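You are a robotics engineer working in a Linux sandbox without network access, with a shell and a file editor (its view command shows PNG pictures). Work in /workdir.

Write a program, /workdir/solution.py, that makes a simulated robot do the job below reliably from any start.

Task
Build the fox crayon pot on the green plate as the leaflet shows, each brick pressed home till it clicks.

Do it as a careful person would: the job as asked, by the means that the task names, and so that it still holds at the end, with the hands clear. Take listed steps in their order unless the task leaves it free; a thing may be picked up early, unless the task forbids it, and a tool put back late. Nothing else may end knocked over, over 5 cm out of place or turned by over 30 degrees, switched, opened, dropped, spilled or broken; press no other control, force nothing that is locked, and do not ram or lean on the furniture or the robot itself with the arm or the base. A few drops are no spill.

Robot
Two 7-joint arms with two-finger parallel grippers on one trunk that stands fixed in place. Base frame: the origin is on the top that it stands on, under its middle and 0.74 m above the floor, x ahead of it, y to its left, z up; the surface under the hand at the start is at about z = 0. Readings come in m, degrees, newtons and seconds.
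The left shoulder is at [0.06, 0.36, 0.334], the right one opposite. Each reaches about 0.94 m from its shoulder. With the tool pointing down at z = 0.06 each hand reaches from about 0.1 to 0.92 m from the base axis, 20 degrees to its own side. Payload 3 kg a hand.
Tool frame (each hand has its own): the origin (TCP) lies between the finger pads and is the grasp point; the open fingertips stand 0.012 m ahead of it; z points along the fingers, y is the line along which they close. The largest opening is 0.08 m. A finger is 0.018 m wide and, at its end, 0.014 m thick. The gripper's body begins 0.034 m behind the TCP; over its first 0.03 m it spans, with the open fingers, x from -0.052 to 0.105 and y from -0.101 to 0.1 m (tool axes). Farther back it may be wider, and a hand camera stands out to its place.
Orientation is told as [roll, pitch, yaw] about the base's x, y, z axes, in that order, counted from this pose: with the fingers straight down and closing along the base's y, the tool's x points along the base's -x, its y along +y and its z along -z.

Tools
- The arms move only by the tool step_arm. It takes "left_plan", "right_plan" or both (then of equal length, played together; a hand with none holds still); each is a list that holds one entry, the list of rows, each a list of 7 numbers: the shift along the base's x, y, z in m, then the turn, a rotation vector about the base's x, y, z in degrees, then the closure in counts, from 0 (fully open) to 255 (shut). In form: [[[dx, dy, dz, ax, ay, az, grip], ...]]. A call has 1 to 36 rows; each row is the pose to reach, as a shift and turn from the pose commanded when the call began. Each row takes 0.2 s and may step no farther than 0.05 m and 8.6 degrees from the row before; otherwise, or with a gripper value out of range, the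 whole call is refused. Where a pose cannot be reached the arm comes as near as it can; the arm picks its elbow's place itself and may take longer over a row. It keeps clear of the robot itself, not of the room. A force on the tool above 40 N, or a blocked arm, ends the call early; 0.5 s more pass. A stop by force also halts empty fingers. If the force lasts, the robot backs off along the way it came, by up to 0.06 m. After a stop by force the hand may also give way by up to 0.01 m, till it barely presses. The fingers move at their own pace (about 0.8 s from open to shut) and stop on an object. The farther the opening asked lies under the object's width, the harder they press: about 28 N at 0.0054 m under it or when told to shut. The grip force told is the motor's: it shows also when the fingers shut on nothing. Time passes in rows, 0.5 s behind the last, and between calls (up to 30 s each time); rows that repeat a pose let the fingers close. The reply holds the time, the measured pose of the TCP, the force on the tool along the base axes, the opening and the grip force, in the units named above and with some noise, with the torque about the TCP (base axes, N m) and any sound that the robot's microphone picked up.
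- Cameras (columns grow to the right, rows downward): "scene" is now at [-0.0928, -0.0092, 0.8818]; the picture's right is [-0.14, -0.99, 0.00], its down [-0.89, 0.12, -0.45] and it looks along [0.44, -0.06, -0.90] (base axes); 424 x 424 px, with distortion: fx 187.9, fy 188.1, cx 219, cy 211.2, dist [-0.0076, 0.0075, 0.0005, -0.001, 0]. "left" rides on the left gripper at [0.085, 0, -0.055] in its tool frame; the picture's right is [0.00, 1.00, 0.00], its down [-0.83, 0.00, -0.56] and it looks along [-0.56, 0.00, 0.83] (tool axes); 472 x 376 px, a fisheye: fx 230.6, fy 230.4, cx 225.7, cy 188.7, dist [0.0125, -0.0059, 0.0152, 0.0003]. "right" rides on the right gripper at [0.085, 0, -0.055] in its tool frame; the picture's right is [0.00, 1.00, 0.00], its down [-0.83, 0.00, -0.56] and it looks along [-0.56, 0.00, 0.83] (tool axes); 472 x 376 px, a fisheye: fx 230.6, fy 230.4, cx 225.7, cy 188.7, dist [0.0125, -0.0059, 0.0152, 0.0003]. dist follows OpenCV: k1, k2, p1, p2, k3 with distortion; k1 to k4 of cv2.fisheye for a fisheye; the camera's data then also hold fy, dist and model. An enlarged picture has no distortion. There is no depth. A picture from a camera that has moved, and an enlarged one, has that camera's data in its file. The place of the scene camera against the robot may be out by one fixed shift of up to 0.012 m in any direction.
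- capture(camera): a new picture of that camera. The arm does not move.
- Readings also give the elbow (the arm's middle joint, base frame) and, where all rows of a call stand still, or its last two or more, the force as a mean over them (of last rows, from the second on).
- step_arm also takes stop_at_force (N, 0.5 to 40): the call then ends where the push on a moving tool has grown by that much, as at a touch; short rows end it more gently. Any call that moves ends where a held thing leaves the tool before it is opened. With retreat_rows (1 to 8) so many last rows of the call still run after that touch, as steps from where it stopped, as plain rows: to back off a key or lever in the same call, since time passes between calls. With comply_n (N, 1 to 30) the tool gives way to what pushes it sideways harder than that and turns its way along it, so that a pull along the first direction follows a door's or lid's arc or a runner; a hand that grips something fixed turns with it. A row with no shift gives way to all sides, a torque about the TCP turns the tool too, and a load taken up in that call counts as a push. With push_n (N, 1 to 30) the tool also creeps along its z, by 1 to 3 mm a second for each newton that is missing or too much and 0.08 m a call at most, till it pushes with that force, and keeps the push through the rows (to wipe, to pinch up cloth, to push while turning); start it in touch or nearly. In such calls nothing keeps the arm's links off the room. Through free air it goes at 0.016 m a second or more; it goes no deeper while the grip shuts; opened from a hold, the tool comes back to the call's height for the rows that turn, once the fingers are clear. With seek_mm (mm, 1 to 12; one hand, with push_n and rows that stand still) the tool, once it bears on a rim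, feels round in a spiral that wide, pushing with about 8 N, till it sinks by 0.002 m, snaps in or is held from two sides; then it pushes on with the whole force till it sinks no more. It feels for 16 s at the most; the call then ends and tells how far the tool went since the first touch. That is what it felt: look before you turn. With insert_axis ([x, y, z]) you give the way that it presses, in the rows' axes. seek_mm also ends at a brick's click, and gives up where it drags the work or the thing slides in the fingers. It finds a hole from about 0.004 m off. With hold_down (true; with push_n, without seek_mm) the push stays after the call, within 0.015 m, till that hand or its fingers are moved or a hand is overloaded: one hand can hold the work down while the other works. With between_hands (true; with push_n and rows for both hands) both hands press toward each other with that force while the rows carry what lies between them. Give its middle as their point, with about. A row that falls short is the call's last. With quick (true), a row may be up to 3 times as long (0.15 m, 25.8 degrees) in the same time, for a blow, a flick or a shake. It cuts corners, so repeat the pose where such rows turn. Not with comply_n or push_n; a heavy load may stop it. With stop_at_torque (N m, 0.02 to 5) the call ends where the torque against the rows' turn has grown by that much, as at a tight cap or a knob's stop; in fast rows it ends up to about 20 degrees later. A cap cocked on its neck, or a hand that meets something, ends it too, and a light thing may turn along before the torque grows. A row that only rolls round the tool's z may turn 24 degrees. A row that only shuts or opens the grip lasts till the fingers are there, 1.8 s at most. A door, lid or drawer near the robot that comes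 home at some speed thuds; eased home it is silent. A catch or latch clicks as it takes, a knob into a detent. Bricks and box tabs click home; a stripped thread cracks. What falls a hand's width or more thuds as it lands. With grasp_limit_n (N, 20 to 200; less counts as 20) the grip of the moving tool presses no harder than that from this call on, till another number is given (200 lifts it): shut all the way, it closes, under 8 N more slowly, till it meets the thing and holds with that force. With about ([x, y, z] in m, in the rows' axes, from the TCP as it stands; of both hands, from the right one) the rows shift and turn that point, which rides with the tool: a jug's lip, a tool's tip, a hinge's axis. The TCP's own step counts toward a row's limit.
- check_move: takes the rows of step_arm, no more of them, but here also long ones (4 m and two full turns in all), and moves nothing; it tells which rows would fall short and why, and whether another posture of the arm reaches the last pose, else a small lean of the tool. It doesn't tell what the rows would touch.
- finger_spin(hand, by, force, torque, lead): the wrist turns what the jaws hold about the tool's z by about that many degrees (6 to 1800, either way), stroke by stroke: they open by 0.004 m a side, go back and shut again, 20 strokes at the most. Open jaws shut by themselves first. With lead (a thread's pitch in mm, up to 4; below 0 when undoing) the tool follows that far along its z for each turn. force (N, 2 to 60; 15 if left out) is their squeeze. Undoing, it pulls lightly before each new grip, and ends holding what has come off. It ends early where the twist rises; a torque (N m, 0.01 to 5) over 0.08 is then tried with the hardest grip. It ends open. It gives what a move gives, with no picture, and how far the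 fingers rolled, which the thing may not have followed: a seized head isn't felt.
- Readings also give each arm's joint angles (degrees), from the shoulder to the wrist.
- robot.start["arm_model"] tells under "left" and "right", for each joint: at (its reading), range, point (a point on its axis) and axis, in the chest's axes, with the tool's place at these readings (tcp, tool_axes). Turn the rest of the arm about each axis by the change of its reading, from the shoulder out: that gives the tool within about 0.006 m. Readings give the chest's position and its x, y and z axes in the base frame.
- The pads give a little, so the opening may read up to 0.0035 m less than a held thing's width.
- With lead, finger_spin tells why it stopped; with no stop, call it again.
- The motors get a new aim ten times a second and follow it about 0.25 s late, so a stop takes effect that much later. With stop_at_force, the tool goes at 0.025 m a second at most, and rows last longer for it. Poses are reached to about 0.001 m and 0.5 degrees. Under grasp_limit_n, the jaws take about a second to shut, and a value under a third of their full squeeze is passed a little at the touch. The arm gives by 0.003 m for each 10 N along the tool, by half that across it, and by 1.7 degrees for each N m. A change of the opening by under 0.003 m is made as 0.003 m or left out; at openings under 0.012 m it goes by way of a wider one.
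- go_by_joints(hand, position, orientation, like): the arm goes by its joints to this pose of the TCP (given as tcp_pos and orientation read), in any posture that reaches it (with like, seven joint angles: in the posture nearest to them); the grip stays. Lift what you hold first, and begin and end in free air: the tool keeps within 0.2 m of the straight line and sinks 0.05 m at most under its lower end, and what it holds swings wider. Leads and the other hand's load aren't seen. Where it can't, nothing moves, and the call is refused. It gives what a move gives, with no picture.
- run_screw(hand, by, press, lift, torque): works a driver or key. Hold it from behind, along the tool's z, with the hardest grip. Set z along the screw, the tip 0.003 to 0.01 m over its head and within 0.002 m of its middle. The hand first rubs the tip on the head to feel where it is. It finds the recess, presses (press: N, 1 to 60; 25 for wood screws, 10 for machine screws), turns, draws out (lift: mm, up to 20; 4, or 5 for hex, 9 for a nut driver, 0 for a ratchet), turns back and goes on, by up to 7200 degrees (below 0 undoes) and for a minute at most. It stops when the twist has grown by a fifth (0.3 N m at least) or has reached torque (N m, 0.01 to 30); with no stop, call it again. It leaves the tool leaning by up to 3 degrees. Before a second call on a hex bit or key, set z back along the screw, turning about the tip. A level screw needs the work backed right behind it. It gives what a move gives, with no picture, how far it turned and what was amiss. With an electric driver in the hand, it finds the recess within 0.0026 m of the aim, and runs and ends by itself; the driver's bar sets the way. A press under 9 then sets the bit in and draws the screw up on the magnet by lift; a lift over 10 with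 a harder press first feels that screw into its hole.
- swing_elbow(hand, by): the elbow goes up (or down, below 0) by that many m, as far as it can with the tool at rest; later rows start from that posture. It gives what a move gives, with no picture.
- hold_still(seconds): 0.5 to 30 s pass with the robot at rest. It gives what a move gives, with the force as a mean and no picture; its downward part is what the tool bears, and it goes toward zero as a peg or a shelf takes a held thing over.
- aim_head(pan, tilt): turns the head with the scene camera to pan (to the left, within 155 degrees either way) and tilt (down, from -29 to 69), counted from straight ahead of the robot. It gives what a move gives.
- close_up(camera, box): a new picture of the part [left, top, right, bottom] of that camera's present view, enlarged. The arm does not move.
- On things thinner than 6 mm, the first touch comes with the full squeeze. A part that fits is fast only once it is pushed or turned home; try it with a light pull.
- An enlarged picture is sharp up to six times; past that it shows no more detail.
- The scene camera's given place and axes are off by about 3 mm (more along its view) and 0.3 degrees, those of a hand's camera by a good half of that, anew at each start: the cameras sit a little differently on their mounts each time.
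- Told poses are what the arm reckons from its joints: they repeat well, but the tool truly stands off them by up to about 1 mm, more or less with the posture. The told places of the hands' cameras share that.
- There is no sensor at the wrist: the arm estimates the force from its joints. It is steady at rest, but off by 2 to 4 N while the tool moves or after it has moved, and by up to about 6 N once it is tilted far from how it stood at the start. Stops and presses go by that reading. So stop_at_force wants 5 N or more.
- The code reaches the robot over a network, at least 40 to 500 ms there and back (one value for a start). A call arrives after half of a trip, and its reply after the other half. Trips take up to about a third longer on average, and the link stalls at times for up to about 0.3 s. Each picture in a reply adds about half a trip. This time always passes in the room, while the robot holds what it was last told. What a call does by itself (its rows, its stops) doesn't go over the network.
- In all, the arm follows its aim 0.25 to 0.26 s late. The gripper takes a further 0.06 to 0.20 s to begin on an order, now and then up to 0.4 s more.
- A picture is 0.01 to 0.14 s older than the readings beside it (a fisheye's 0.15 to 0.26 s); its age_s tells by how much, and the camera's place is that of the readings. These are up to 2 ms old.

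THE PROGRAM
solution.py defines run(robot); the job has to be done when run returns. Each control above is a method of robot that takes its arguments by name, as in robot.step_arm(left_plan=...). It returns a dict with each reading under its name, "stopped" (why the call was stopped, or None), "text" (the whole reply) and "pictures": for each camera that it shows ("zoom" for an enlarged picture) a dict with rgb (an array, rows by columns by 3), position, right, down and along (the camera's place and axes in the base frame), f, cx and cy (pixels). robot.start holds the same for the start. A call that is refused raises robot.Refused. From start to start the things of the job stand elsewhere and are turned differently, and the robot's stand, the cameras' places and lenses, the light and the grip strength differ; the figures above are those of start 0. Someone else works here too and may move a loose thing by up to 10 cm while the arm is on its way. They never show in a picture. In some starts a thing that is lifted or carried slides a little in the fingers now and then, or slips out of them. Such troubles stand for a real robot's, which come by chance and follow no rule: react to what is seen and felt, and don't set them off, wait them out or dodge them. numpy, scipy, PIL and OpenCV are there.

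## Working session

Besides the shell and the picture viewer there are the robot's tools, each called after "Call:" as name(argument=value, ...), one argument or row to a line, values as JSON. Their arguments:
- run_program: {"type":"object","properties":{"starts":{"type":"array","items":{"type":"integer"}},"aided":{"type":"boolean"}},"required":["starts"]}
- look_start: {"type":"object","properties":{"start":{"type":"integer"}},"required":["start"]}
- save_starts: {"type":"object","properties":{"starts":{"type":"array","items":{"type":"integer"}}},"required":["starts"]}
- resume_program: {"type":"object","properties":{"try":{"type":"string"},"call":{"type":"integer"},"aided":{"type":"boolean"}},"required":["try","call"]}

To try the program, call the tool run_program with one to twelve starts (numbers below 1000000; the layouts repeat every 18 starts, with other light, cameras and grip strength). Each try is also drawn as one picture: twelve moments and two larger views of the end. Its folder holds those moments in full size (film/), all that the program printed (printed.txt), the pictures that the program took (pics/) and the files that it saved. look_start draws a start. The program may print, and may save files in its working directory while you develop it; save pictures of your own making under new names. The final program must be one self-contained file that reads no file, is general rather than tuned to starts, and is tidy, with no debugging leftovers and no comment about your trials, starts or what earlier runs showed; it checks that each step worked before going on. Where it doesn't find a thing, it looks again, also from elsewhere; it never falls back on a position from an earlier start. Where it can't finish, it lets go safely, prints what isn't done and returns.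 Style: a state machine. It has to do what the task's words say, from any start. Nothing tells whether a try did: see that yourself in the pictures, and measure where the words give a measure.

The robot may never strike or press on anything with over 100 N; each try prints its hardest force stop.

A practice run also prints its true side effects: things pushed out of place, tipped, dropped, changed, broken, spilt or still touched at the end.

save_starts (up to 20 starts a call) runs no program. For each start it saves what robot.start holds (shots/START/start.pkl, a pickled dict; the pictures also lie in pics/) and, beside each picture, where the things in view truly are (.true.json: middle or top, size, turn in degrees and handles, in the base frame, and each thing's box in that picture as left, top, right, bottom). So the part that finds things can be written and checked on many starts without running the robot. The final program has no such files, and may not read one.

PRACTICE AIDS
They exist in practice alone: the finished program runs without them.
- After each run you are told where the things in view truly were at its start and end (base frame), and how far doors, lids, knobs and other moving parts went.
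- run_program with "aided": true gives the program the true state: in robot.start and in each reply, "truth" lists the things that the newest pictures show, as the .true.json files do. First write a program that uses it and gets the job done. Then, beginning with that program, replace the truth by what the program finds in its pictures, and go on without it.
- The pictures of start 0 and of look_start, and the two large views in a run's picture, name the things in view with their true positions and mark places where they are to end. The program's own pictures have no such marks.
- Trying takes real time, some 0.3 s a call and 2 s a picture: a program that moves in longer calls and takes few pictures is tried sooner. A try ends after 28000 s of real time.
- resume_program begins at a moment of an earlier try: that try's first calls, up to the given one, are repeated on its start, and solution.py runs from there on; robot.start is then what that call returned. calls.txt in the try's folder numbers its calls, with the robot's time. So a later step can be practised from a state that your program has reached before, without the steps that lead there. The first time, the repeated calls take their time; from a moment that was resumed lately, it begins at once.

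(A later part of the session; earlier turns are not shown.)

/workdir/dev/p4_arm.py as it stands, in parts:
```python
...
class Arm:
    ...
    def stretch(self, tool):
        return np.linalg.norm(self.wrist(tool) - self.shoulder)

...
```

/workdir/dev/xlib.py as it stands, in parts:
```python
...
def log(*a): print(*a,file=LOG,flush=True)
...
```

```bash
cd /workdir && cat > dev/sab.sh <<'E'
#!/bin/bash
grep -nE 'SABOTAGE|LOST|FOUND|fallen|^grasp|^inspect|close|set_down \(|DONE|stopped|check |UNSEEN|BACK|^survey|> tamp|> seek' $1/log.txt | sed -E 's/  +/ /g; s/np.float64//g; s/ hand would fall short//; s/hold \(/(/; s/stretch.*//; s/([0-9]\.[0-9])[0-9]( |\)|,)/\1\2/g' | cut -c1-${W:-130} | sed -n "${2:-1,80}p"
E
chmod +x dev/sab.sh; dev/sab.sh runs/022_start2
```

```text
26:survey [('blackround', 1), ('blueround', 2), ('brownslope', 2), ('orangelong', 8), ('orangesquare', 3), ('whitelong', 1), ('whi
50:inspect [('white', 'long', '(459.8 -96.3 5.8) y77.9 t(-0.3 -0.1)', (0.9))]
53:grasp left builds white long (0.0 0.0 20.2) y-90.0 t(0.0 0.0) w 63.7 open 72.7 
54: close (460.3 -96.7 5.8) y77.9 t(-0.2 0.1) 0.9 [ 0.5 -0.4 0.1]
56:SABOTAGE 0 1.0 True (337.2 88.3 42.1) y-2.0 t(-0.0 -0.2)
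58:LOST (336.8 88.1 41.9) y-2.0 t(-0.0 -0.2)
59:> seek 127s
61: fallen (249.9 -56.7 37.9) y-90.2 t(-78.9 0.3) 0.2 [0. 0. 0.0 0.0 0.59]
62: fallen (335.4 88.4 10.9) y178.2 t(-0.1 -0.0) 0.8 [0. 0. 0. 0. 1.]
63:FOUND white long (335.4 88.4 10.9) y178.2 t(-0.1 -0.0) tilt 0
66:inspect [('white', 'long', '(335.5 88.5 11.1) y178.4 t(-0.5 -0.0)', (0.8))]
69:grasp left builds white long (0.0 0.0 20.2) y180.0 t(0.0 0.0) w 31.7 open 47.7 
70: close (336.1 88.2 10.3) y178.1 t(-0.2 0.0) 0.9 [ 0.6 -0.3 -0.8]
81:DONE step 2: white long brick at studs (4, 2) clicked 150.9
84:inspect [('white', 'square', '(266.5 -35.0 4.3) y72.0 t(-1.2 12.2)', (0.8))]
87:grasp left builds white square (0.0 0.0 20.2) y180.0 t(0.0 0.0) w 31.7 open 47.7 
88: close (266.4 -35.7 3.9) y72.1 t(0.2 11.6) 0.9 [-0.1 -0.7 -0.4]
90:SABOTAGE 1 0.3 True (286.2 24.7 67.5) y123.8 t(20.9 -32.4)
92:LOST (286.2 24.8 67.4) y123.8 t(20.9 -32.4)
93:> seek 192s
94: fallen (205.9 109.3 18.1) y39.0 t(38.8 -50.6) 0.3 [0. 0. 0.0 0. 0.88]
95: fallen (199.3 -89.0 31.2) y92.5 t(80.5 -0.1) 0.5 [0. 0. 0. 0.0 0. ]
96: fallen (236.8 85.5 15.0) y-18.7 t(-57.4 29.8) 0.5 [0. 0. 0.0 0.0 0.07]
97: fallen (171.2 -171.0 40.7) y74.2 t(73.7 -16.2) 0.4 [0. 0.6 0.5 0.0 0.29]
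98: fallen (241.0 -75.7 21.9) y88.7 t(-80.9 0.1) 0.5 [0. 0. 0. 0. 0.97]
99: fallen (199.3 -85.0 32.0) y92.5 t(80.7 -0.2) 0.5 [0. 0. 0. 0.0 0. ]
100: fallen (201.9 105.5 15.9) y58.9 t(58.9 -31.0) 0.7 [0. 0. 0. 0. 1.]
101:FOUND white square (201.9 105.5 15.9) y58.9 t(58.9 -31.0) tilt 90
105:inspect [('white', 'square', '(318.6 -309.6 6.5) y43.3 t(-0.3 0.0)', (0.9))]
108:grasp right builds white square (0.0 0.0 20.2) y0.0 t(0.0 0.0) w 31.7 open 47.7 
109: close (318.7 -309.6 6.7) y43.4 t(-0.2 -0.4) 0.9 [ 0.1 -0. 0.1]
120:DONE step 3: white square brick at studs (2, 3) clicked 266.0
125:inspect [('white', 'square', '(202.1 105.4 16.2) y59.8 t(59.8 -30.1)', (0.7))]
128:grasp left MOVES white square (-0.0 3.8 10.6) y90.0 t(-0.0 75.5) w 31.7 open 47.7 
129: close (201.6 104.8 15.7) y59.2 t(59.2 -30.7) 0.8 [-0.5 -0.7 -0.5]
131:set_down (184.8 70.0 15.0) y-90.0 t(-30.5 -0.0)
132:> seek 388s
135:inspect [('white', 'square', '(181.7 70.2 0.1) y85.4 t(0.3 -0.0)', (0.8))]
138:grasp left builds white square (0.0 0.0 20.2) y180.0 t(0.0 0.0) w 31.7 open 47.7 
139: close (181.9 69.3 -0.2) y85.4 t(0.1 -0.0) 0.8 [ 0.3 -0.9 -0.4]
141:SABOTAGE 2 0.3 True (238.1 56.6 65.2) y120.4 t(-14.6 25.4)
143:LOST (238.1 56.6 65.1) y120.3 t(-14.5 25.4)
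144:> seek 414s
145: check left (252.6 32.0 220.0) y120.4 t(-1.4 2.4) 2 left: row 1, 2 (row 1: joint 1 at its end (1 is at the shoulder); short by
146: check left (252.6 32.0 220.0) y120.4 t(-1.4 2.4) 5 left: row 1, 2, 3, 4, 5 (row 1: joint 1 at its end (1 is at the shoulder);
148: check left (272.8 -2.4 220.0) y120.4 t(-1.4 2.4) 2 left: row 1, 2 (row 1: joint 1 at its end (1 is at the shoulder); short by
149: check left (272.8 -2.4 220.0) y120.4 t(-1.4 2.4) 5 left: row 1, 2, 3, 4, 5 (row 1: joint 1 at its end (1 is at the shoulder);
151: fallen (1404.4 -482.7 13.5) y-28.2 t(-26.3 -60.4) 0.8 [0. 0. 0. 0. 0.87]
152:FOUND white square (1404.4 -482.7 13.5) y-28.2 t(-26.3 -60.4) tilt 78
156: check left (380.0 550.0 400.0) y180.0 t(0.0 0.0) 5 left: row 1, 2, 3, 4, 5 (row 1: joint 1 at its end (1 is at the shoulder);
157: check left (380.0 550.0 400.0) y180.0 t(0.0 0.0) 6 left: row 1, 2, 3, 4, 5, 6 (row 1: joint 1 at its end (1 is at the shoulde
166:survey [('blackround', 1), ('blueround', 2), ('brownslope', 2), ('orangelong', 8), ('orangesquare', 3), ('whiteround', 1), ('w
```

```bash
cd /workdir/dev; ls; wc -l p*.py xlib.py; cat mk.sh; cat p1_geometry.py
```

```text
an.sh
b1.py
b2.py
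b3.py
b4.py
b5.py
b6.py
b7.py
e1.py
e2.py
e3.py
e4.py
e5.py
e6.py
ed.py
exp_drop.py
layouts.pkl
lib0.py
mk.sh
mont.py
p1_geometry.py
p2_fit.py
p3_find.py
p4_arm.py
p5_plan.py
p6_job.py
sab.sh
t.py
x1.py
x2.py
x3.py
x4.py
xlib.py
  272 p1_geometry.py
  206 p2_fit.py
  274 p3_find.py
  209 p4_arm.py
  299 p5_plan.py
  574 p6_job.py
   17 xlib.py
 1851 total
#!/bin/bash
# mk.sh [exp.py] : all parts + xlib (+ experiment);  mk.sh final : tidy program
cd /workdir/dev
if [ "$1" = final ]; then cat p[1-9]_*.py | grep -v '#DBG$' > ../solution.py; else cat p[1-9]_*.py xlib.py $1 > ../solution.py; fi
python3 -m py_compile ../solution.py && wc -l ../solution.py
import re
from collections import Counter
from functools import cache, cached_property
from itertools import product

import cv2
import numpy as np
from scipy.spatial.transform import Rotation

# ---------------------------------------------------------------- geometry

PITCH = 0.016
BRICK_H = 0.0192
PLATE_H = 0.0064
STUD_H = 0.0042
STUD_R = 0.00463
BORE_R = 0.00287
WALL = 0.0028
TUBE_RADII = (0.0051, 0.0067)
PLAY = 0.00015
SLOPE_LIP = 0.007
MAT_H = 0.006
UP = np.array([0.0, 0.0, 1.0])


def pose(position=(0, 0, 0), yaw=0.0, turn=None):
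    """A 4 x 4 pose from a place and either a yaw (degrees) or a rotation matrix."""
    out = np.eye(4)
    out[:3, :3] = rotation([0, 0, yaw]) if turn is None else turn
    out[:3, 3] = position
    return out


def rotation(vector):
    return Rotation.from_rotvec(np.asarray(vector, float), degrees=True).as_matrix()


def turn_between(start, end):
    """The rotation vector (degrees, base axes) that takes one pose to another."""
    return Rotation.from_matrix(end[:3, :3] @ start[:3, :3].T).as_rotvec(degrees=True)


def moved(frame, shift=(0, 0, 0), turn=(0, 0, 0)):
    """The pose shifted along, and turned on the spot about, the base's axes."""
    return pose(frame[:3, 3] + shift, turn=rotation(turn) @ frame[:3, :3])


def raised(frame, height):
    """The pose lifted to this height, unless it is higher already."""
    return moved(frame, max(0.0, height - frame[2, 3]) * UP)


def apply(frame, points):
    return np.asarray(points, float) @ frame[:3, :3].T + frame[:3, 3]


def yaw_of(frame):
    return np.degrees(np.arctan2(frame[1, 0], frame[0, 0]))


def tilt_of(frame):
    return np.degrees(np.arccos(np.clip(frame[2, 2], -1, 1)))


def wrap(angle, period=360.0):
    return (angle + period / 2) % period - period / 2


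def unit(vectors):
    return vectors / (np.linalg.norm(vectors, axis=-1, keepdims=True) + 1e-12)


def box_planes(low, high):
    """Half-spaces n . p <= d of a box, as rows [n, d]."""
    return np.vstack([np.c_[np.eye(3), high], np.c_[-np.eye(3), -np.asarray(low, float)]])


def moved_planes(frame, planes):
    normals = planes[:, :3] @ frame[:3, :3].T
    return np.c_[normals, planes[:, 3] + normals @ frame[:3, 3]]


def inside_solids(points, solids):
    return np.any([np.zeros(len(points), bool)] + [(points @ planes[:, :3].T < planes[:, 3]).all(1) for planes in solids], 0)


def behind_solids(points, eye, solids):
    """Which points have a convex solid between them and the eye."""
    hidden = np.zeros(len(points), bool)
    rays = unit(eye - points)
    for planes in solids:
        room = planes[:, 3] - 0.00015 - points @ planes[:, :3].T
        rate = rays @ planes[:, :3].T + 1e-12
        reach = room / rate
        enter = np.where(rate < 0, reach, 0).max(1)
        leave = np.where(rate > 0, reach, np.linalg.norm(eye - points, axis=1)[:, None]).min(1)
        hidden |= np.maximum(enter, 0) < leave
    return hidden


def behind_studs(points, eye, studs):
    """Which points have a stud between them and the eye."""
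    if len(studs) == 0:
        return np.zeros(len(points), bool)
    rays = unit(eye - points)
    ends = [(studs[:, 2] + height - points[:, 2:]) / (rays[:, 2:] + 1e-9) for height in (0, STUD_H - 0.0002)]
    low, high = np.maximum(np.minimum(*ends), 0), np.maximum(*ends)
    dx, dy = studs[:, 0] - points[:, :1], studs[:, 1] - points[:, 1:2]
    flat = (rays[:, :2] ** 2).sum(1, keepdims=True) + 1e-9
    nearest = np.clip((dx * rays[:, :1] + dy * rays[:, 1:2]) / flat, low, high)
    miss = np.hypot(dx - nearest * rays[:, :1], dy - nearest * rays[:, 1:2])
    return ((high > low) & (miss < STUD_R - 0.0002)).any(1)


def line_samples(start, end, spacing=0.0016):
    start, end = np.asarray(start, float), np.asarray(end, float)
    count = max(2, int(np.linalg.norm(end - start) / spacing))
    points = start + (np.arange(count)[:, None] + 0.5) / count * (end - start)
    return np.c_[points, np.tile(unit(end - start), (count, 1))]


def circle_samples(centre, radius, count):
    angles = (np.arange(count) + 0.5) * 2 * np.pi / count
    cos, sin, zero = np.cos(angles), np.sin(angles), np.zeros(count)
    return np.c_[centre + radius * np.c_[cos, sin, zero], -sin, cos, zero]


class Shape:
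    """Edges (rows of place and direction), convex solids and studs of a rigid thing."""

    def __init__(self, edges, solids, studs, half, drums=(), underside=()):
        self.body_edges = edges
        self.solids = solids
        self.studs = np.asarray(studs, float).reshape(-1, 3)
        self.drums = list(drums)
        self.half = np.asarray(half)
        rings = [circle_samples(stud + [0, 0, height], radius, count) for stud in self.studs
                 for height, radius, count in ((STUD_H, STUD_R, 12), (STUD_H, BORE_R, 10), (0, STUD_R, 8))]
        self.edges = np.vstack([edges, *rings])
        self.underside = list(underside)

    @cached_property
    def skin(self):
        """Points on the edges and on the faces that look up."""
        line = np.arange(-0.062, 0.063, 0.004)
        grid = np.stack(np.meshgrid(line, line, [0.0]), -1).reshape(-1, 3)
        points = [self.edges[:, :3]]
        for planes in self.solids:
            roofs = planes[planes[:, 2] > 0.1]
            tops = grid + ((roofs[:, 3] - grid @ roofs[:, :3].T) / roofs[:, 2]).min(1, keepdims=True) * UP
            points.append(tops[(tops @ planes[:, :3].T < planes[:, 3] + 1e-6).all(1)])
        return np.vstack(points)

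    def lowest(self, frame):
        return apply(frame, self.edges[:, :3])[:, 2].min()

    def solids_at(self, frame):
        return [moved_planes(frame, planes) for planes in self.solids]

    def outline(self, frame, eye, screens=()):
        """The edges that an eye sees of the shape in this pose, in the shape's own axes, and which are details."""
        inverse = np.linalg.inv(frame)
        eye = apply(inverse, eye)
        edges = [self.edges] + (self.underside if unit(eye)[2] < -0.25 else [])
        details = range(len(self.body_edges), sum(map(len, edges)))
        for foot in self.drums:
            sight = eye[:2] - foot[:2]
            if np.linalg.norm(sight) > 2 * PITCH:
                side = np.arccos((PITCH - PLAY) / np.linalg.norm(sight))
                for angle in np.arctan2(sight[1], sight[0]) + np.array([-side, side]):
                    start = foot + (PITCH - PLAY) * np.array([np.cos(angle), np.sin(angle), 0])
                    edges.append(line_samples(start, start + BRICK_H * UP))
        edges = np.vstack(edges)
        solids = self.solids + [moved_planes(inverse, planes) for planes in screens]
        shown = np.flatnonzero(~behind_solids(edges[:, :3], eye, solids))
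        shown = shown[~behind_studs(edges[shown, :3], eye, self.studs)]
        return edges[shown], (shown >= details.start) & (shown < details.stop)


def stud_grid(columns, rows, height):
    return [((i - (columns - 1) / 2) * PITCH, (j - (rows - 1) / 2) * PITCH, height)
            for i in range(columns) for j in range(rows)]


def prism(profile, half_width):
    """Edges and half-spaces of an anticlockwise x-z profile drawn out along y."""
    edges, planes = [], [[0, 1, 0, half_width], [0, -1, 0, half_width]]
    for (x0, z0), (x1, z1) in zip(profile, profile[1:] + profile[:1]):
        edges.append(line_samples((x0, -half_width, z0), (x0, half_width, z0)))
        edges += [line_samples((x0, y, z0), (x1, y, z1)) for y in (-half_width, half_width)]
        normal = unit(np.array([z1 - z0, 0, x0 - x1]))
        planes.append([*normal, normal @ (x0, 0, z0)])
    return np.vstack(edges), [np.array(planes)]


def tubes(count):
    return [circle_samples(np.array(centre), radius, 18) for centre in stud_grid(count, 1, 0) for radius in TUBE_RADII]


def hollow(x, y):
    """The edges that the underside of a box-shaped brick shows."""
    corners = np.array([(-1, -1, 0), (1, -1, 0), (1, 1, 0), (-1, 1, 0)]) * (x - WALL, y - WALL, 0)
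    return [line_samples(corners[i - 1], corners[i], 0.003) for i in range(4)] + tubes(round(2 * x / PITCH) - 1)


def block_shape(columns, rows, height):
    x, y = columns * PITCH / 2 - PLAY, rows * PITCH / 2 - PLAY
    return Shape(*prism([(-x, 0), (x, 0), (x, height), (-x, height)], y),
                 stud_grid(columns, rows, height), (x, y), underside=hollow(x, y))


def slope_shape():
    """The studs stand on the -x half and the roof falls toward +x."""
    x = PITCH - PLAY
    profile = [(-x, 0), (x, 0), (x, SLOPE_LIP), (0, BRICK_H), (-x, BRICK_H)]
    return Shape(*prism(profile, x), stud_grid(2, 2, BRICK_H)[:2], (x, x), underside=hollow(x, x))


def round_shape():
    radius = PITCH - PLAY
    edges = np.vstack([circle_samples(height * UP, radius, 60) for height in (0, BRICK_H)])
    walls = circle_samples(np.zeros(3), 1.0, 30)[:, :3]
    planes = np.vstack([np.c_[walls, np.full(30, radius)], [[0, 0, 1, BRICK_H], [0, 0, -1, 0]]])
    return Shape(edges, [planes], stud_grid(2, 2, BRICK_H), (radius, radius), [np.zeros(3)], tubes(1))


def joined(parts):
    """One shape from (shape, pose) pairs, without the studs that other parts cover."""
    edges = [np.c_[apply(frame, shape.body_edges[:, :3]), shape.body_edges[:, 3:] @ frame[:3, :3].T]
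             for shape, frame in parts]
    solids = [planes for shape, frame in parts for planes in shape.solids_at(frame)]
    studs = np.vstack([apply(frame, shape.studs) for shape, frame in parts])
    covered = inside_solids(studs + 0.002 * UP, solids)
    drums = [apply(frame, foot) for shape, frame in parts for foot in shape.drums]
    return Shape(np.vstack(edges), solids, studs[~covered], parts[0][0].half, drums)


SHAPES = {"long": block_shape(4, 2, BRICK_H), "square": block_shape(2, 2, BRICK_H),
          "round": round_shape(), "slope": slope_shape(), "plate": block_shape(8, 8, PLATE_H)}

SYMMETRY = {"long": (0, 180), "square": (0, 90, 180, 270), "round": (0, 90, 180, 270), "slope": (0,)}


# ---------------------------------------------------------------- the model that the leaflet shows

class Slot:
    """A brick's place on the plate: u studs from the left edge and v from the nose's edge."""

    def __init__(self, step, colour, kind, u, v, layer, yaw=0):
        self.colour, self.kind = colour, kind
        self.name = f"step {step}: {colour} {kind} brick at studs ({u}, {v})"
        self.frame = pose(((u - 4) * PITCH, (v - 4) * PITCH, PLATE_H + layer * BRICK_H), yaw)


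MODEL = [Slot(*row) for row in (
    (2, "white", "long", 4, 2, 0, 90),
    (3, "white", "square", 2, 3, 0), (3, "white", "square", 6, 3, 0),
    (4, "orange", "square", 2, 5, 0), (4, "orange", "long", 6, 6, 0, 90), (4, "orange", "long", 3, 7, 0),
    (5, "orange", "long", 6, 4, 1, 90), (5, "orange", "long", 3, 3, 1),
    (6, "orange", "long", 2, 6, 1, 90), (6, "orange", "long", 5, 7, 1),
    (7, "black", "round", 4, 1, 1),
    (8, "orange", "long", 6, 6, 2, 90), (8, "orange", "long", 3, 7, 2), (8, "orange", "square", 2, 5, 2),
    (9, "orange", "square", 4, 3, 2),
    (10, "blue", "round", 2, 3, 2), (10, "blue", "round", 6, 3, 2),
    (11, "brown", "slope", 2, 3, 3), (11, "brown", "slope", 6, 3, 3, 180),
    (12, "white", "round", 4, 7, 3))]


@cache
def work_shape(count):
    """The plate with so many of the model's bricks on it."""
    return joined([(SHAPES["plate"], pose())] + [(SHAPES[slot.kind], slot.frame) for slot in MODEL[:count]])
```

```bash
cd /workdir/dev; cat p2_fit.py
```

```text
# ---------------------------------------------------------------- fitting shapes to pictures

def slopes_of(tone):
    """The products xx, xy and yy of a picture's slopes, summed over its colours."""
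    gx = cv2.Scharr(tone, cv2.CV_32F, 1, 0, scale=1 / 32)
    gy = cv2.Scharr(tone, cv2.CV_32F, 0, 1, scale=1 / 32)
    return (gx * gx).sum(2), (gx * gy).sum(2), (gy * gy).sum(2)


def grain_of(raw, smooth):
    """How much each pixel's tone scatters by chance, as told by all pixels of about its brightness."""
    rough = np.linalg.norm(raw - smooth, axis=2)
    level = cv2.blur(np.exp(-2 * smooth).sum(2), (3, 3)) ** 0.5
    order = np.argsort(level[::2, ::2].ravel())
    levels, roughs = (np.array_split(each[::2, ::2].ravel()[order], 10) for each in (level, rough))
    rates = [np.percentile(each, 30) / middle.mean() for each, middle in zip(roughs, levels)]
    return (level * np.interp(level, [each.mean() for each in levels], rates)).astype(np.float32)


class View:
    """An enlarged (pinhole) picture, with the solids that may stand in the way of its sight."""

    BINS = 12

    def __init__(self, picture, screens=()):
        self.rgb = np.asarray(picture["rgb"])
        self.eye = np.array(picture["position"], float)
        self.axes = unit(np.array([picture["right"], picture["down"], picture["along"]], float))
        self.f = float(picture["f"])
        self.centre = np.array([picture["cx"], picture["cy"]], float)
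        self.screens = list(screens)
        self.size = np.array(self.rgb.shape[1::-1])
        raw = self.rgb.astype(np.float32) + 20
        self.smooth = cv2.GaussianBlur(raw, (0, 0), 0.8)
        self.tone = np.log(self.smooth)
        self.grain = grain_of(np.log(raw), self.tone)
        self.unexplained = np.ones(self.rgb.shape[:2], np.uint8)
        self.maps = {}

    def project(self, points):
        seen = (points - self.eye) @ self.axes.T
        return self.centre + self.f * seen[..., :2] / np.maximum(seen[..., 2:], 1e-3)

    def on_plane(self, pixels, height):
        rays = np.concatenate([(pixels - self.centre) / self.f, np.ones_like(pixels[..., :1])], -1) @ self.axes
        return self.eye + rays * (height - self.eye[2]) / rays[..., 2:]

    def inside(self, pixels, margin=2):
        return ((pixels >= margin) & (pixels <= self.size - 1 - margin)).all(-1)

    def scale(self, point):
        """Pixels to the metre at this point."""
        return self.f / max((point - self.eye) @ self.axes[2], 1e-3)

    def normals(self, points, directions):
        along = unit(self.project(points + 1e-4 * directions) - self.project(points))
        return np.stack([-along[:, 1], along[:, 0]], 1)

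    def edge_maps(self, blur):
        """For each direction, how clearly each pixel lies on an edge across it (0 to 1), spread by blur pixels."""
        blur = round(2 * blur) / 2
        if blur not in self.maps:
            xx, xy, yy = slopes_of(self.tone)
            total = xx + yy + self.grain ** 2 + 0.02 ** 2
            maps = [((xx - yy) * np.cos(2 * angle) + 2 * xy * np.sin(2 * angle)) / total
                    for angle in np.arange(self.BINS) * np.pi / self.BINS]
            maps = [np.maximum(each, 0).astype(np.float32) ** 2 * self.unexplained for each in maps]
            self.maps[blur] = np.array([cv2.GaussianBlur(each, (0, 0), blur) if blur else each for each in maps])
        return self.maps[blur]

    def edge_strength(self, pixels, normals, blur):
        bins = np.rint(np.arctan2(normals[:, 1], normals[:, 0]) / np.pi * self.BINS).astype(int) % self.BINS
        spots = np.clip(np.rint(pixels), 0, self.size - 1).astype(int)
        return self.edge_maps(blur)[bins, spots[..., 1], spots[..., 0]] * self.inside(pixels)

    def edges_near(self, pixels, normals, reach):
        """Offsets along the normals and strengths of the edges within reach of each pixel."""
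        steps = np.arange(-np.ceil(2 * reach) - 2, np.ceil(2 * reach) + 3) / 2
        spots = (pixels[:, None] + steps[:, None] * normals[:, None]).astype(np.float32)
        along = (1.3 * normals[:, None, ::-1] * [1, -1]).astype(np.float32)
        left, middle, right = (cv2.remap(self.smooth, each, None, cv2.INTER_CUBIC, borderMode=cv2.BORDER_REPLICATE)
                               for each in (spots - along, spots, spots + along))
        level = (left + middle + right) / 3
        rise = level[:, 2:] - level[:, :-2]
        slope = np.linalg.norm(rise / level.mean(1, keepdims=True), axis=2)
        before, here, after = slope[:, :-2], slope[:, 1:-1], slope[:, 2:]
        peak = (here > before) & (here >= after)
        offsets = steps[2:-2] + np.where(peak, 0.25 * (before - after) / np.minimum(before - 2 * here + after, -1e-9), 0)
        contrast = ((rise[:, 1:-1] / level[:, 2:-2]) ** 2).sum(2)
        askew = (((right - left) / level) ** 2).sum(2)[:, 2:-2]
        grain = cv2.remap(self.grain, spots, None, cv2.INTER_NEAREST, borderMode=cv2.BORDER_REPLICATE)[:, 2:-2]
        doubt = 0.023 ** 2 + (0.6 * grain) ** 2 + 0.18 * askew
        return offsets, peak * contrast ** 2 / (contrast ** 2 + doubt ** 2)


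def seen_edges(view, shape, frame, most=900):
    """Up to so many visible edge samples of the shape that lie in the picture."""
    edges, is_detail = shape.outline(frame, view.eye, view.screens)
    chosen = np.flatnonzero(view.inside(view.project(apply(frame, edges[:, :3])), 4))
    if len(chosen) > most:
        chosen = np.random.default_rng(0).choice(chosen, most, replace=False)
    return edges[chosen], is_detail[chosen]


def search(view, shape, frames, reach, step, most=300):
    """Each pose slid level to where its edges match the picture best: (score, pose) pairs, best first."""
    line = np.arange(-round(reach / step), round(reach / step) + 1) * step
    shifts = np.stack(np.meshgrid(line, line, [0.0]), -1).reshape(-1, 3)
    found = []
    for frame in frames:
        edges, _ = seen_edges(view, shape, frame, most)
        if len(edges) < 30:
            continue
        points = apply(frame, edges[:, :3])
        normals = view.normals(points, edges[:, 3:] @ frame[:3, :3].T)
        blur = 0.5 * step * view.scale(frames[0][:3, 3])
        scores = view.edge_strength(view.project(points + shifts[:, None]), normals, blur).mean(1)
        found.append((scores.max(), moved(frame, shifts[scores.argmax()])))
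    return sorted(found, key=lambda pair: -pair[0])


def refine(views, shape, frame, slack, prior=None, start=0.001):
    """The pose drawn onto the nearest edges; slack (m, m, m, deg, deg, deg) says how far it may be from the prior."""
    prior = frame if prior is None else prior
    stiffness = np.diag(1 / np.r_[slack[:3], np.radians(slack[3:])] ** 2)
    for width in start * np.array([1.0, 0.6, 0.35]):
        sights = []
        for view in views:
            edges, _ = seen_edges(view, shape, frame)
            if len(edges) < 20:
                continue
            points = apply(frame, edges[:, :3])
            pixels, normals = view.project(points), view.normals(points, edges[:, 3:] @ frame[:3, :3].T)
            spread = max(width * view.scale(points.mean(0)), 0.7)
            sights.append((view, edges[:, :3], pixels, normals, spread, *view.edges_near(pixels, normals, 3 * spread)))
        for _ in range(6):
            matrix = stiffness.copy()
            pull = stiffness @ np.r_[prior[:3, 3] - frame[:3, 3], np.radians(turn_between(frame, prior))]
            for view, local, pixels, normals, spread, offsets, strengths in sights:
                points = apply(frame, local)
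                now = view.project(points)
                errors = offsets - ((now - pixels) * normals).sum(1, keepdims=True)
                votes = strengths * np.exp(-0.5 * (errors / spread) ** 2)
                total = votes.sum(1)
                error = (votes * errors).sum(1) / (total + 1e-9)
                weight = total / (total + 0.3) * min(1.0, 150 / len(points)) / 0.7 ** 2
                across = normals @ view.axes[:2] * view.f - ((now - view.centre) * normals).sum(1)[:, None] * view.axes[2]
                across /= ((points - view.eye) @ view.axes[2])[:, None]
                rates = np.c_[across, np.cross(points - frame[:3, 3], across)]
                matrix += rates.T @ (rates * weight[:, None])
                pull += rates.T @ (weight * error)
            change = np.linalg.solve(matrix, pull)
            frame = moved(frame, change[:3], np.degrees(change[3:]))
    return frame


def borne_out(view, frame, edges):
    """How well the picture bears out each of the edge samples, from 0 to 1."""
    points = apply(frame, edges[:, :3])
    pixels, normals = view.project(points), view.normals(points, edges[:, 3:] @ frame[:3, :3].T)
    spread = max(0.0003 * view.scale(points.mean(0)), 0.8)
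    offsets, strengths = view.edges_near(pixels, normals, 2 * spread)
    return (strengths * np.exp(-0.5 * (offsets / spread) ** 2)).max(1)


def match(view, shape, frame):
    """How well the picture bears out both the shape's body and its details, from 0 to 1."""
    edges, is_detail = seen_edges(view, shape, frame)
    if len(edges) < 20:
        return 0.0
    hits = borne_out(view, frame, edges)
    return np.sqrt(np.prod([hits[part].sum() / max(part.sum(), 10) for part in (is_detail, ~is_detail)]))


def discount(view, shape, frame):
    """Keeps searches in this picture off the edges that a known thing accounts for."""
    edges, _ = seen_edges(view, shape, frame, 9000)
    if len(edges) >= 20:
        edges = edges[borne_out(view, frame, edges) > 0.4]
        strokes = view.project(apply(frame, edges[:, None, :3] + edges[:, None, 3:] * [[-0.0011], [0.0011]]))
        cv2.polylines(view.unexplained, list(np.rint(strokes).astype(np.int32)), False, 0, 3)
        view.maps.clear()


def settle(view, shape, start, slack):
    """The fit that a start comes to rest in, and how well it matches."""
    fit = refine([view], shape, refine([view], shape, start, slack, start=0.0013), slack, start=0.0006)
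    return fit, match(view, shape, fit)


def locate(view, shape, frame, reach, turns=(0,), slack=(0.005, 0.005, 0.005, 3, 3, 3), enough=0.85):
    """The best fit within reach of a guessed pose, and how well it matches; it is shaken while that is not enough."""
    def better(best, starts, reach):
        fits = [settle(view, shape, start, slack) for _, start in search(view, shape, starts, reach, max(0.0008, reach / 12))[:2]]
        return max([best] + fits, key=lambda pair: pair[1])

    best = better((frame, 0.0), [moved(frame, turn=turn * UP) for turn in turns], reach)
    sight = unit(frame[:3, 3] - view.eye)
    crown = pose(shape.studs.mean(0))
    for depth, lean in ((0.003, (0, 0, 0)), (-0.003, (0, 0, 0)), *((0, (x, y, 0)) for x, y in ((6, 0), (-6, 0), (0, 6), (0, -6)))):
        if not 0.25 < best[1] < enough:
            break
        start = best[0] if best[1] > 0.6 else frame
        best = better(best, [moved(start @ crown, depth * sight, lean) @ np.linalg.inv(crown)], 0.002 if best[1] > 0.6 else reach)
    return best
```

```bash
cd /workdir/dev; cat p3_find.py
```

```text
# ---------------------------------------------------------------- finding things

COLOURS = ("orange", "blue", "black", "brown", "white")
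LEVEL = np.array([0.004, 0.004, 0.003, 1.5, 1.5, 6.0])
LOOSE = np.array([0.006, 0.006, 0.004, 10.0, 10.0, 10.0])


class Brick:
    """A loose brick, with the colour shares from each picture that showed it."""

    def __init__(self, kind, frame, score, shares):
        self.kind, self.frame, self.score, self.shares = kind, frame, score, shares

    @property
    def colour(self):
        orange, blue, dark, brown, white = np.mean(self.shares, 0)
        if self.kind == "round" and dark > 0.7 and blue < 0.4:
            return "black"
        fitting = (("orange", orange > 0.15), ("blue", blue > 0.12 and self.kind == "round"),
                   ("brown", brown > 0.35 and self.kind == "slope"), ("white", white > 0.3), ("black", dark > 0.25))
        return next((colour for colour, fits in fitting if fits), "unknown")

    @property
    def shape(self):
        return SHAPES[self.kind]

    @property
    def middle(self):
        return apply(self.frame, BRICK_H / 2 * UP)


def from_above(view, height, grain, reach=0.2):
    """The picture laid flat on a level plane: the image, each pixel's place and whether the picture covers it."""
    corners = view.on_plane(np.array([[0, 0], [1, 0], [0, 1], [1, 1], [0.5, 0.5]]) * (view.size - 1.0), height)
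    low = np.maximum(corners.min(0), corners[4] - reach)
    high = np.minimum(corners.max(0), corners[4] + reach)
    x, y = np.meshgrid(np.arange(low[0], high[0], grain), np.arange(low[1], high[1], grain))
    places = np.stack([x, y, np.full_like(x, height)], -1)
    pixels = view.project(places).astype(np.float32)
    image = cv2.remap(view.rgb, pixels[..., 0], pixels[..., 1], cv2.INTER_LINEAR, borderMode=cv2.BORDER_REPLICATE)
    return image, places, view.inside(pixels)


def find_studs(view, height):
    """Places and strengths of the rings that studs at about this height show."""
    grain = 0.0005
    image, places, covered = from_above(view, height, grain)
    xx, xy, yy = slopes_of(cv2.GaussianBlur(np.log(image.astype(np.float32) + 25), (0, 0), 0.8))
    total = xx + yy + 4 * np.percentile((xx + yy)[covered], 35) + 0.02 ** 2
    u, v = np.meshgrid(*[np.arange(-12, 13) * grain] * 2)
    radius, angle = np.hypot(u, v), np.arctan2(v, u)
    ring = sum(np.exp(-0.5 * ((radius - r) / 0.0005) ** 2) / r for r in (BORE_R, STUD_R))
    ring /= ring.sum()
    strength = (cv2.filter2D((xx - yy) / total, -1, ring * np.cos(2 * angle))
                + cv2.filter2D(2 * xy / total, -1, ring * np.sin(2 * angle))) * covered
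    peaks = (strength >= cv2.dilate(strength, np.ones((15, 15), np.uint8))) & (strength > 0.4)
    return places[peaks], strength[peaks]


def brick_guesses(studs):
    """(kind, pose, studs used) for each way that a pair of studs and its neighbours could be one brick's."""
    gaps = np.linalg.norm(studs[:, None] - studs, axis=2)
    guesses = {}
    for i, j in np.argwhere(np.abs(gaps - PITCH) < 0.002):
        step = studs[j] - studs[i]
        yaw = np.degrees(np.arctan2(step[1], step[0]))
        between = (studs[i] + studs[j]) / 2 - (BRICK_H + STUD_H) * UP
        for kind, turn, offset, least in (("long", 0, (0, 0.5), 7), ("long", 0, (1, 0.5), 7), ("square", 0, (0, 0.5), 4),
                                          ("round", 0, (0, 0.5), 3), ("slope", 90, (0, 0.5), 2)):
            frame = pose(apply(pose(between, yaw), np.r_[offset, 0] * PITCH), yaw + turn)
            misses = np.linalg.norm(apply(frame, SHAPES[kind].studs)[:, None, :2] - studs[:, :2], axis=2)
            used = frozenset(np.flatnonzero(misses.min(0) < 0.003))
            if len(used) >= least:
                guesses.setdefault((kind, used, i < j if len(used) == 2 else None), frame)
    return [(key[0], frame, key[1]) for key, frame in guesses.items()]


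def body_pixels(view, shape, frame):
    """Masks of the picture: the shape's own pixels, and a band round it."""
    mask = np.zeros(view.rgb.shape[:2], np.uint8)
    corners = view.project(apply(frame, shape.body_edges[:, :3]))
    cv2.fillConvexPoly(mask, cv2.convexHull(np.rint(np.clip(corners, -5000, 5000)).astype(np.int32)), 1)
    millimetre = view.scale(frame[:3, 3]) / 1000
    inner = cv2.distanceTransform(mask, cv2.DIST_L2, 3) > millimetre
    outer = cv2.distanceTransform(1 - mask, cv2.DIST_L2, 3)
    return inner, (outer > 3 * millimetre) & (outer < 14 * millimetre)


def hue_and_fullness(rgb):
    hsv = cv2.cvtColor(np.asarray(rgb, np.float32).reshape(-1, 1, 3) / 255, cv2.COLOR_RGB2HSV)
    return hsv.reshape(np.shape(rgb)).transpose(-1, *range(np.ndim(rgb) - 1))


def colour_tests(rgb, around):
    """Which pixels look like each of the COLOURS, in the light round them."""
    hue, fullness, _ = hue_and_fullness(rgb)
    value, warmth = rgb.max(-1) / around, (rgb[..., 0] - rgb[..., 2]) / around
    reddish = np.abs(wrap(hue - 12)) < 20
    return np.array([reddish & (fullness > 0.5) & (warmth > 0.75), (rgb[..., 2:] + 8 > [1.35, 1.2] * (rgb[..., :2] + 8)).all(-1),
                     value < 0.6, reddish & (fullness > 0.25) & (value < 1.05), (fullness < 0.4) & (value > 0.9)])


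def colour_shares(view, shape, frame):
    """The shares of the shape's pixels that look like each of the COLOURS."""
    inner, band = body_pixels(view, shape, frame)
    if inner.sum() < 30 or band.sum() < 30:
        return np.zeros(len(COLOURS))
    return colour_tests(cv2.blur(view.rgb, (3, 3))[inner].astype(float), np.median(view.rgb[band].max(1)) + 1.0).mean(1)


def fit_brick(view, kind, frame):
    """The brick that this guess settles on, as level as the guess or leaning."""
    shape = SHAPES[kind]
    ground = max(MAT_H, shape.lowest(frame))
    guesses = [moved(frame, turn=(0, 0, turn)) for turn in (-4, 0, 4)]
    fits = []
    for _, start in search(view, shape, guesses, 0.002, 0.001, 150)[:1]:
        level = refine([view], shape, start, LEVEL)
        for fit in (level, refine([view], shape, start, LOOSE, start=0.0022)):
            fits.append((match(view, shape, fit) - 0.002 * tilt_of(fit), fit))
    score, frame = max(fits, key=lambda pair: pair[0], default=(0.0, frame))
    score += 0.002 * tilt_of(frame)
    if 0.45 < score < 0.8:
        fit, better = locate(view, shape, frame, 0.002, slack=LOOSE, enough=0.8)
        if better - 0.002 * tilt_of(fit) > score - 0.002 * tilt_of(frame):
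            score, frame = better, fit
    shares = colour_shares(view, shape, frame)
    lowest = shape.lowest(frame)
    if lowest < 0 or lowest > ground and score < 0.8:
        sight = frame[:3, 3] - view.eye
        frame = moved(frame, sight / sight[2] * (np.clip(lowest, 0, ground) - lowest))
    return Brick(kind, frame, score, [shares])


def overlap(first, second):
    """Whether two bricks would fill the same room."""
    for one, other in ((first, second), (second, first)):
        core = apply(np.linalg.inv(other.frame) @ one.frame, one.shape.studs * [1, 1, 0.5])
        if (np.abs(core - BRICK_H / 2 * UP) < [*other.shape.half, 0.016]).all(1).any():
            return True
    return False


def best_apart(bricks):
    """Of bricks that would fill the same room, the one that explains the most."""
    kept = []
    for brick in sorted(bricks, key=lambda each: -each.score - 0.025 * len(each.shape.studs)):
        if not any(overlap(brick, other) for other in kept):
            kept.append(brick)
    return kept


def find_bricks(view, wanted):
    """The upright bricks whose studs show at wanted places."""
    studs, _ = find_studs(view, MAT_H / 2 + BRICK_H + STUD_H)
    guesses = brick_guesses(studs[wanted(studs)])
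    bricks, taken = [], set()
    for size in range(8, 1, -1):
        fits = [(fit_brick(view, kind, frame), used) for kind, frame, used in guesses
                if len(used) == size and not used & taken]
        for brick, used in fits:
            if brick.score > 0.55 and (brick.colour, brick.kind) in {(slot.colour, slot.kind) for slot in MODEL}:
                bricks.append(brick)
                taken |= used
    return best_apart(bricks)


def odd_spots(view, colour):
    """Places in line with crowds of edges of this colour that nothing known accounts for, the likeliest first."""
    pixels = np.stack(np.meshgrid(*map(np.arange, view.size)), -1).astype(float)
    millimetre = view.scale(view.on_plane(view.size / 2, BRICK_H)) / 1000
    around = cv2.medianBlur(view.rgb.max(2), 2 * int(40 * millimetre) + 1) + 1.0
    coloured = colour_tests(cv2.blur(view.rgb, (3, 3)).astype(float), around)[COLOURS.index(colour)].astype(np.uint8)
    coloured = cv2.dilate(cv2.morphologyEx(coloured, cv2.MORPH_OPEN, np.ones((3, 3), np.uint8)), np.ones((7, 7), np.uint8))
    crowd = cv2.GaussianBlur(coloured * view.edge_maps(0).max(0) ** 2, (0, 0), 13 * millimetre)
    peaks = (crowd >= cv2.dilate(crowd, np.ones((int(25 * millimetre),) * 2, np.uint8))) & (crowd > 0.01)
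    return view.on_plane(pixels[peaks][np.argsort(-crowd[peaks])], BRICK_H)


def resting_turns(kind):
    """The ways in which a brick can lie on level ground."""
    tips = {"long": [(90, 0, 0), (0, 90, 0)], "square": [(90, 0, 0)], "round": [(90, 0, 0)],
            "slope": [(90, 0, 0), (-90, 0, 0), (0, -90, 0), (0, 140, 0)]}[kind]
    rolls = (0, 22, 45, 68) if kind == "round" else (0,)
    turns = [np.eye(3), rotation((180, 0, 0))] + [rotation(tip) @ rotation(roll * UP) for tip in tips for roll in rolls]
    return [rotation(yaw * UP) @ turn for turn in turns for yaw in range(0, 360, 8)]


def fit_fallen(view, colour, kind, place, grounds, turns, solids):
    """The brick that is seen in line with a place, in one of these attitudes on one of these grounds, or None."""
    shape = SHAPES[kind]

    def possible(frame):
        return (shape.lowest(frame) > -0.008 and view.inside(view.project(apply(frame, shape.edges[:, :3]))).all()
                and not inside_solids(apply(frame, shape.studs * [1, 1, 0.5]), solids).any())

    frames = []
    for turn, ground in product(turns, grounds):
        centred = pose(turn=turn) @ pose(-BRICK_H / 2 * UP)
        frames.append(moved(centred, view.on_plane(view.project(place), ground - shape.lowest(centred))))
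    starts = [frame for _, frame in search(view, shape, frames, 0.0175, 0.0025, 120)[:400] if possible(frame)]
    starts = [frame for _, frame in search(view, shape, starts[:80], 0.0026, 0.0013, 250)]
    fits = [settle(view, shape, refine([view], shape, start, LOOSE, start=0.0025), LOOSE) for start in starts[:16]]
    fits = sorted((fit for fit in fits if possible(fit[0])), key=lambda pair: -pair[1])
    fits += [locate(view, shape, frame, 0.003, slack=LOOSE) for frame, _ in fits[:2]]
    for frame, score in sorted(fits, key=lambda pair: -pair[1]):
        log("      fallen", ps(frame), "%.2f" % score, np.round(colour_shares(view, shape, frame), 2)) if score == max(f[1] for f in fits) else 0  #DBG
        if score > 0.66 and possible(frame) and colour_shares(view, shape, frame)[COLOURS.index(colour)] > 0.15:
            return Brick(kind, frame, score, [np.array(COLOURS) == colour] * 9)
    return None


def find_plate(view):
    """The rough poses (up to quarter turns) that the plate may have, by the green that shows of it."""
    image, places, covered = from_above(view, PLATE_H, 0.002, 0.35)
    hue, fullness, _ = hue_and_fullness(cv2.blur(image, (3, 3)))
    green = ((np.abs(hue - 130) < 40) & (fullness > 0.35) & covered).astype(np.uint8)
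    green = cv2.morphologyEx(green, cv2.MORPH_OPEN, np.ones((2, 2), np.uint8))
    count, labels = cv2.connectedComponents(cv2.dilate(green, np.ones((5, 5), np.uint8)))
    if count < 2:
        return []
    sizes = np.bincount(labels[green > 0])
    largest = places[(labels == sizes.argmax()) & (green > 0)].mean(0)
    patch = (green > 0) & (sizes[labels] > 25) & (np.linalg.norm(places - largest, axis=2) < 0.15)
    if patch.sum() < 200:
        return []
    centre, sides, yaw = cv2.minAreaRect(1000 * places[patch][:, :2].astype(np.float32))
    hidden = [(0,) if side > 105 else (side - 128, 128 - side) for side in sides]
    return [pose((centre[0] / 1000, centre[1] / 1000, 0), yaw) @ pose((x / 2000, y / 2000, 0)) for x, y in product(*hidden)]


class Leaflet:
    """The leaflet as an obstacle: it leans back, along the x axis of its frame, from its foot."""

    LEAN = np.tan(np.radians(29))

    def __init__(self, frame, half_width):
        self.frame, self.half_width = frame, half_width
        y, z = np.meshgrid(np.linspace(-half_width, half_width, 60), np.arange(0, 0.2, 0.006))
        self.skin = apply(frame, np.c_[z.ravel() * self.LEAN, y.ravel(), z.ravel()])

    def covers(self, points):
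        local = apply(np.linalg.inv(self.frame), points)
        return (local[..., 0] > 0) & (np.abs(local[..., 1]) < self.half_width + 0.1)

    def backed_off(self, tool):
        """The tool's pose drawn back till the hand can turn freely."""
        x, y, z = apply(np.linalg.inv(self.frame), tool[:3, 3])
        excess = x + 0.12 - (z + 0.034) * self.LEAN if abs(y) < self.half_width + 0.12 else 0.0
        return moved(tool, -max(excess, 0.0) * self.frame[:3, 0])


def find_leaflet(view, plate):
    """The leaflet, from the line behind the plate where the table gives way to white paper, or None."""
    along = np.arange(-0.4, 0.4, 0.004)
    depths = np.arange(0.06, 0.4, 0.002)
    best = None
    for yaw in range(-16, 17):
        frame = pose(plate[:3, 3] * [1, 1, 0], yaw)
        pixels = view.project(apply(frame, np.stack(np.meshgrid(depths, along, [0.0]), -1)[:, :, 0])).astype(np.float32)
        blue = cv2.blur(cv2.remap(view.tone[..., 2], pixels[..., 0], pixels[..., 1], cv2.INTER_LINEAR), (3, 3))
        covered = view.inside(pixels, 4)
        rise = (blue[:, 4:] - blue[:, :-4]) * (covered[:, 4:] & covered[:, :-4])
        scores = np.percentile(rise[np.abs(along) < 0.15], 30, axis=0)
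        if best is None or scores.max() > best[0]:
            best = scores.max(), frame, depths[scores.argmax() + 2], rise[:, scores.argmax()]
    score, frame, depth, rise = best
    if score < 0.15:
        return None
    paper = along[cv2.medianBlur(rise.astype(np.float32)[:, None], 5)[:, 0] > 0.4 * score]
    runs = np.split(paper, np.flatnonzero(np.diff(paper) > 0.06) + 1)
    run = max(runs, key=len)
    return Leaflet(frame @ pose((depth - 0.003, (run[0] + run[-1]) / 2, 0)), (run[-1] - run[0]) / 2 + 0.02)
```

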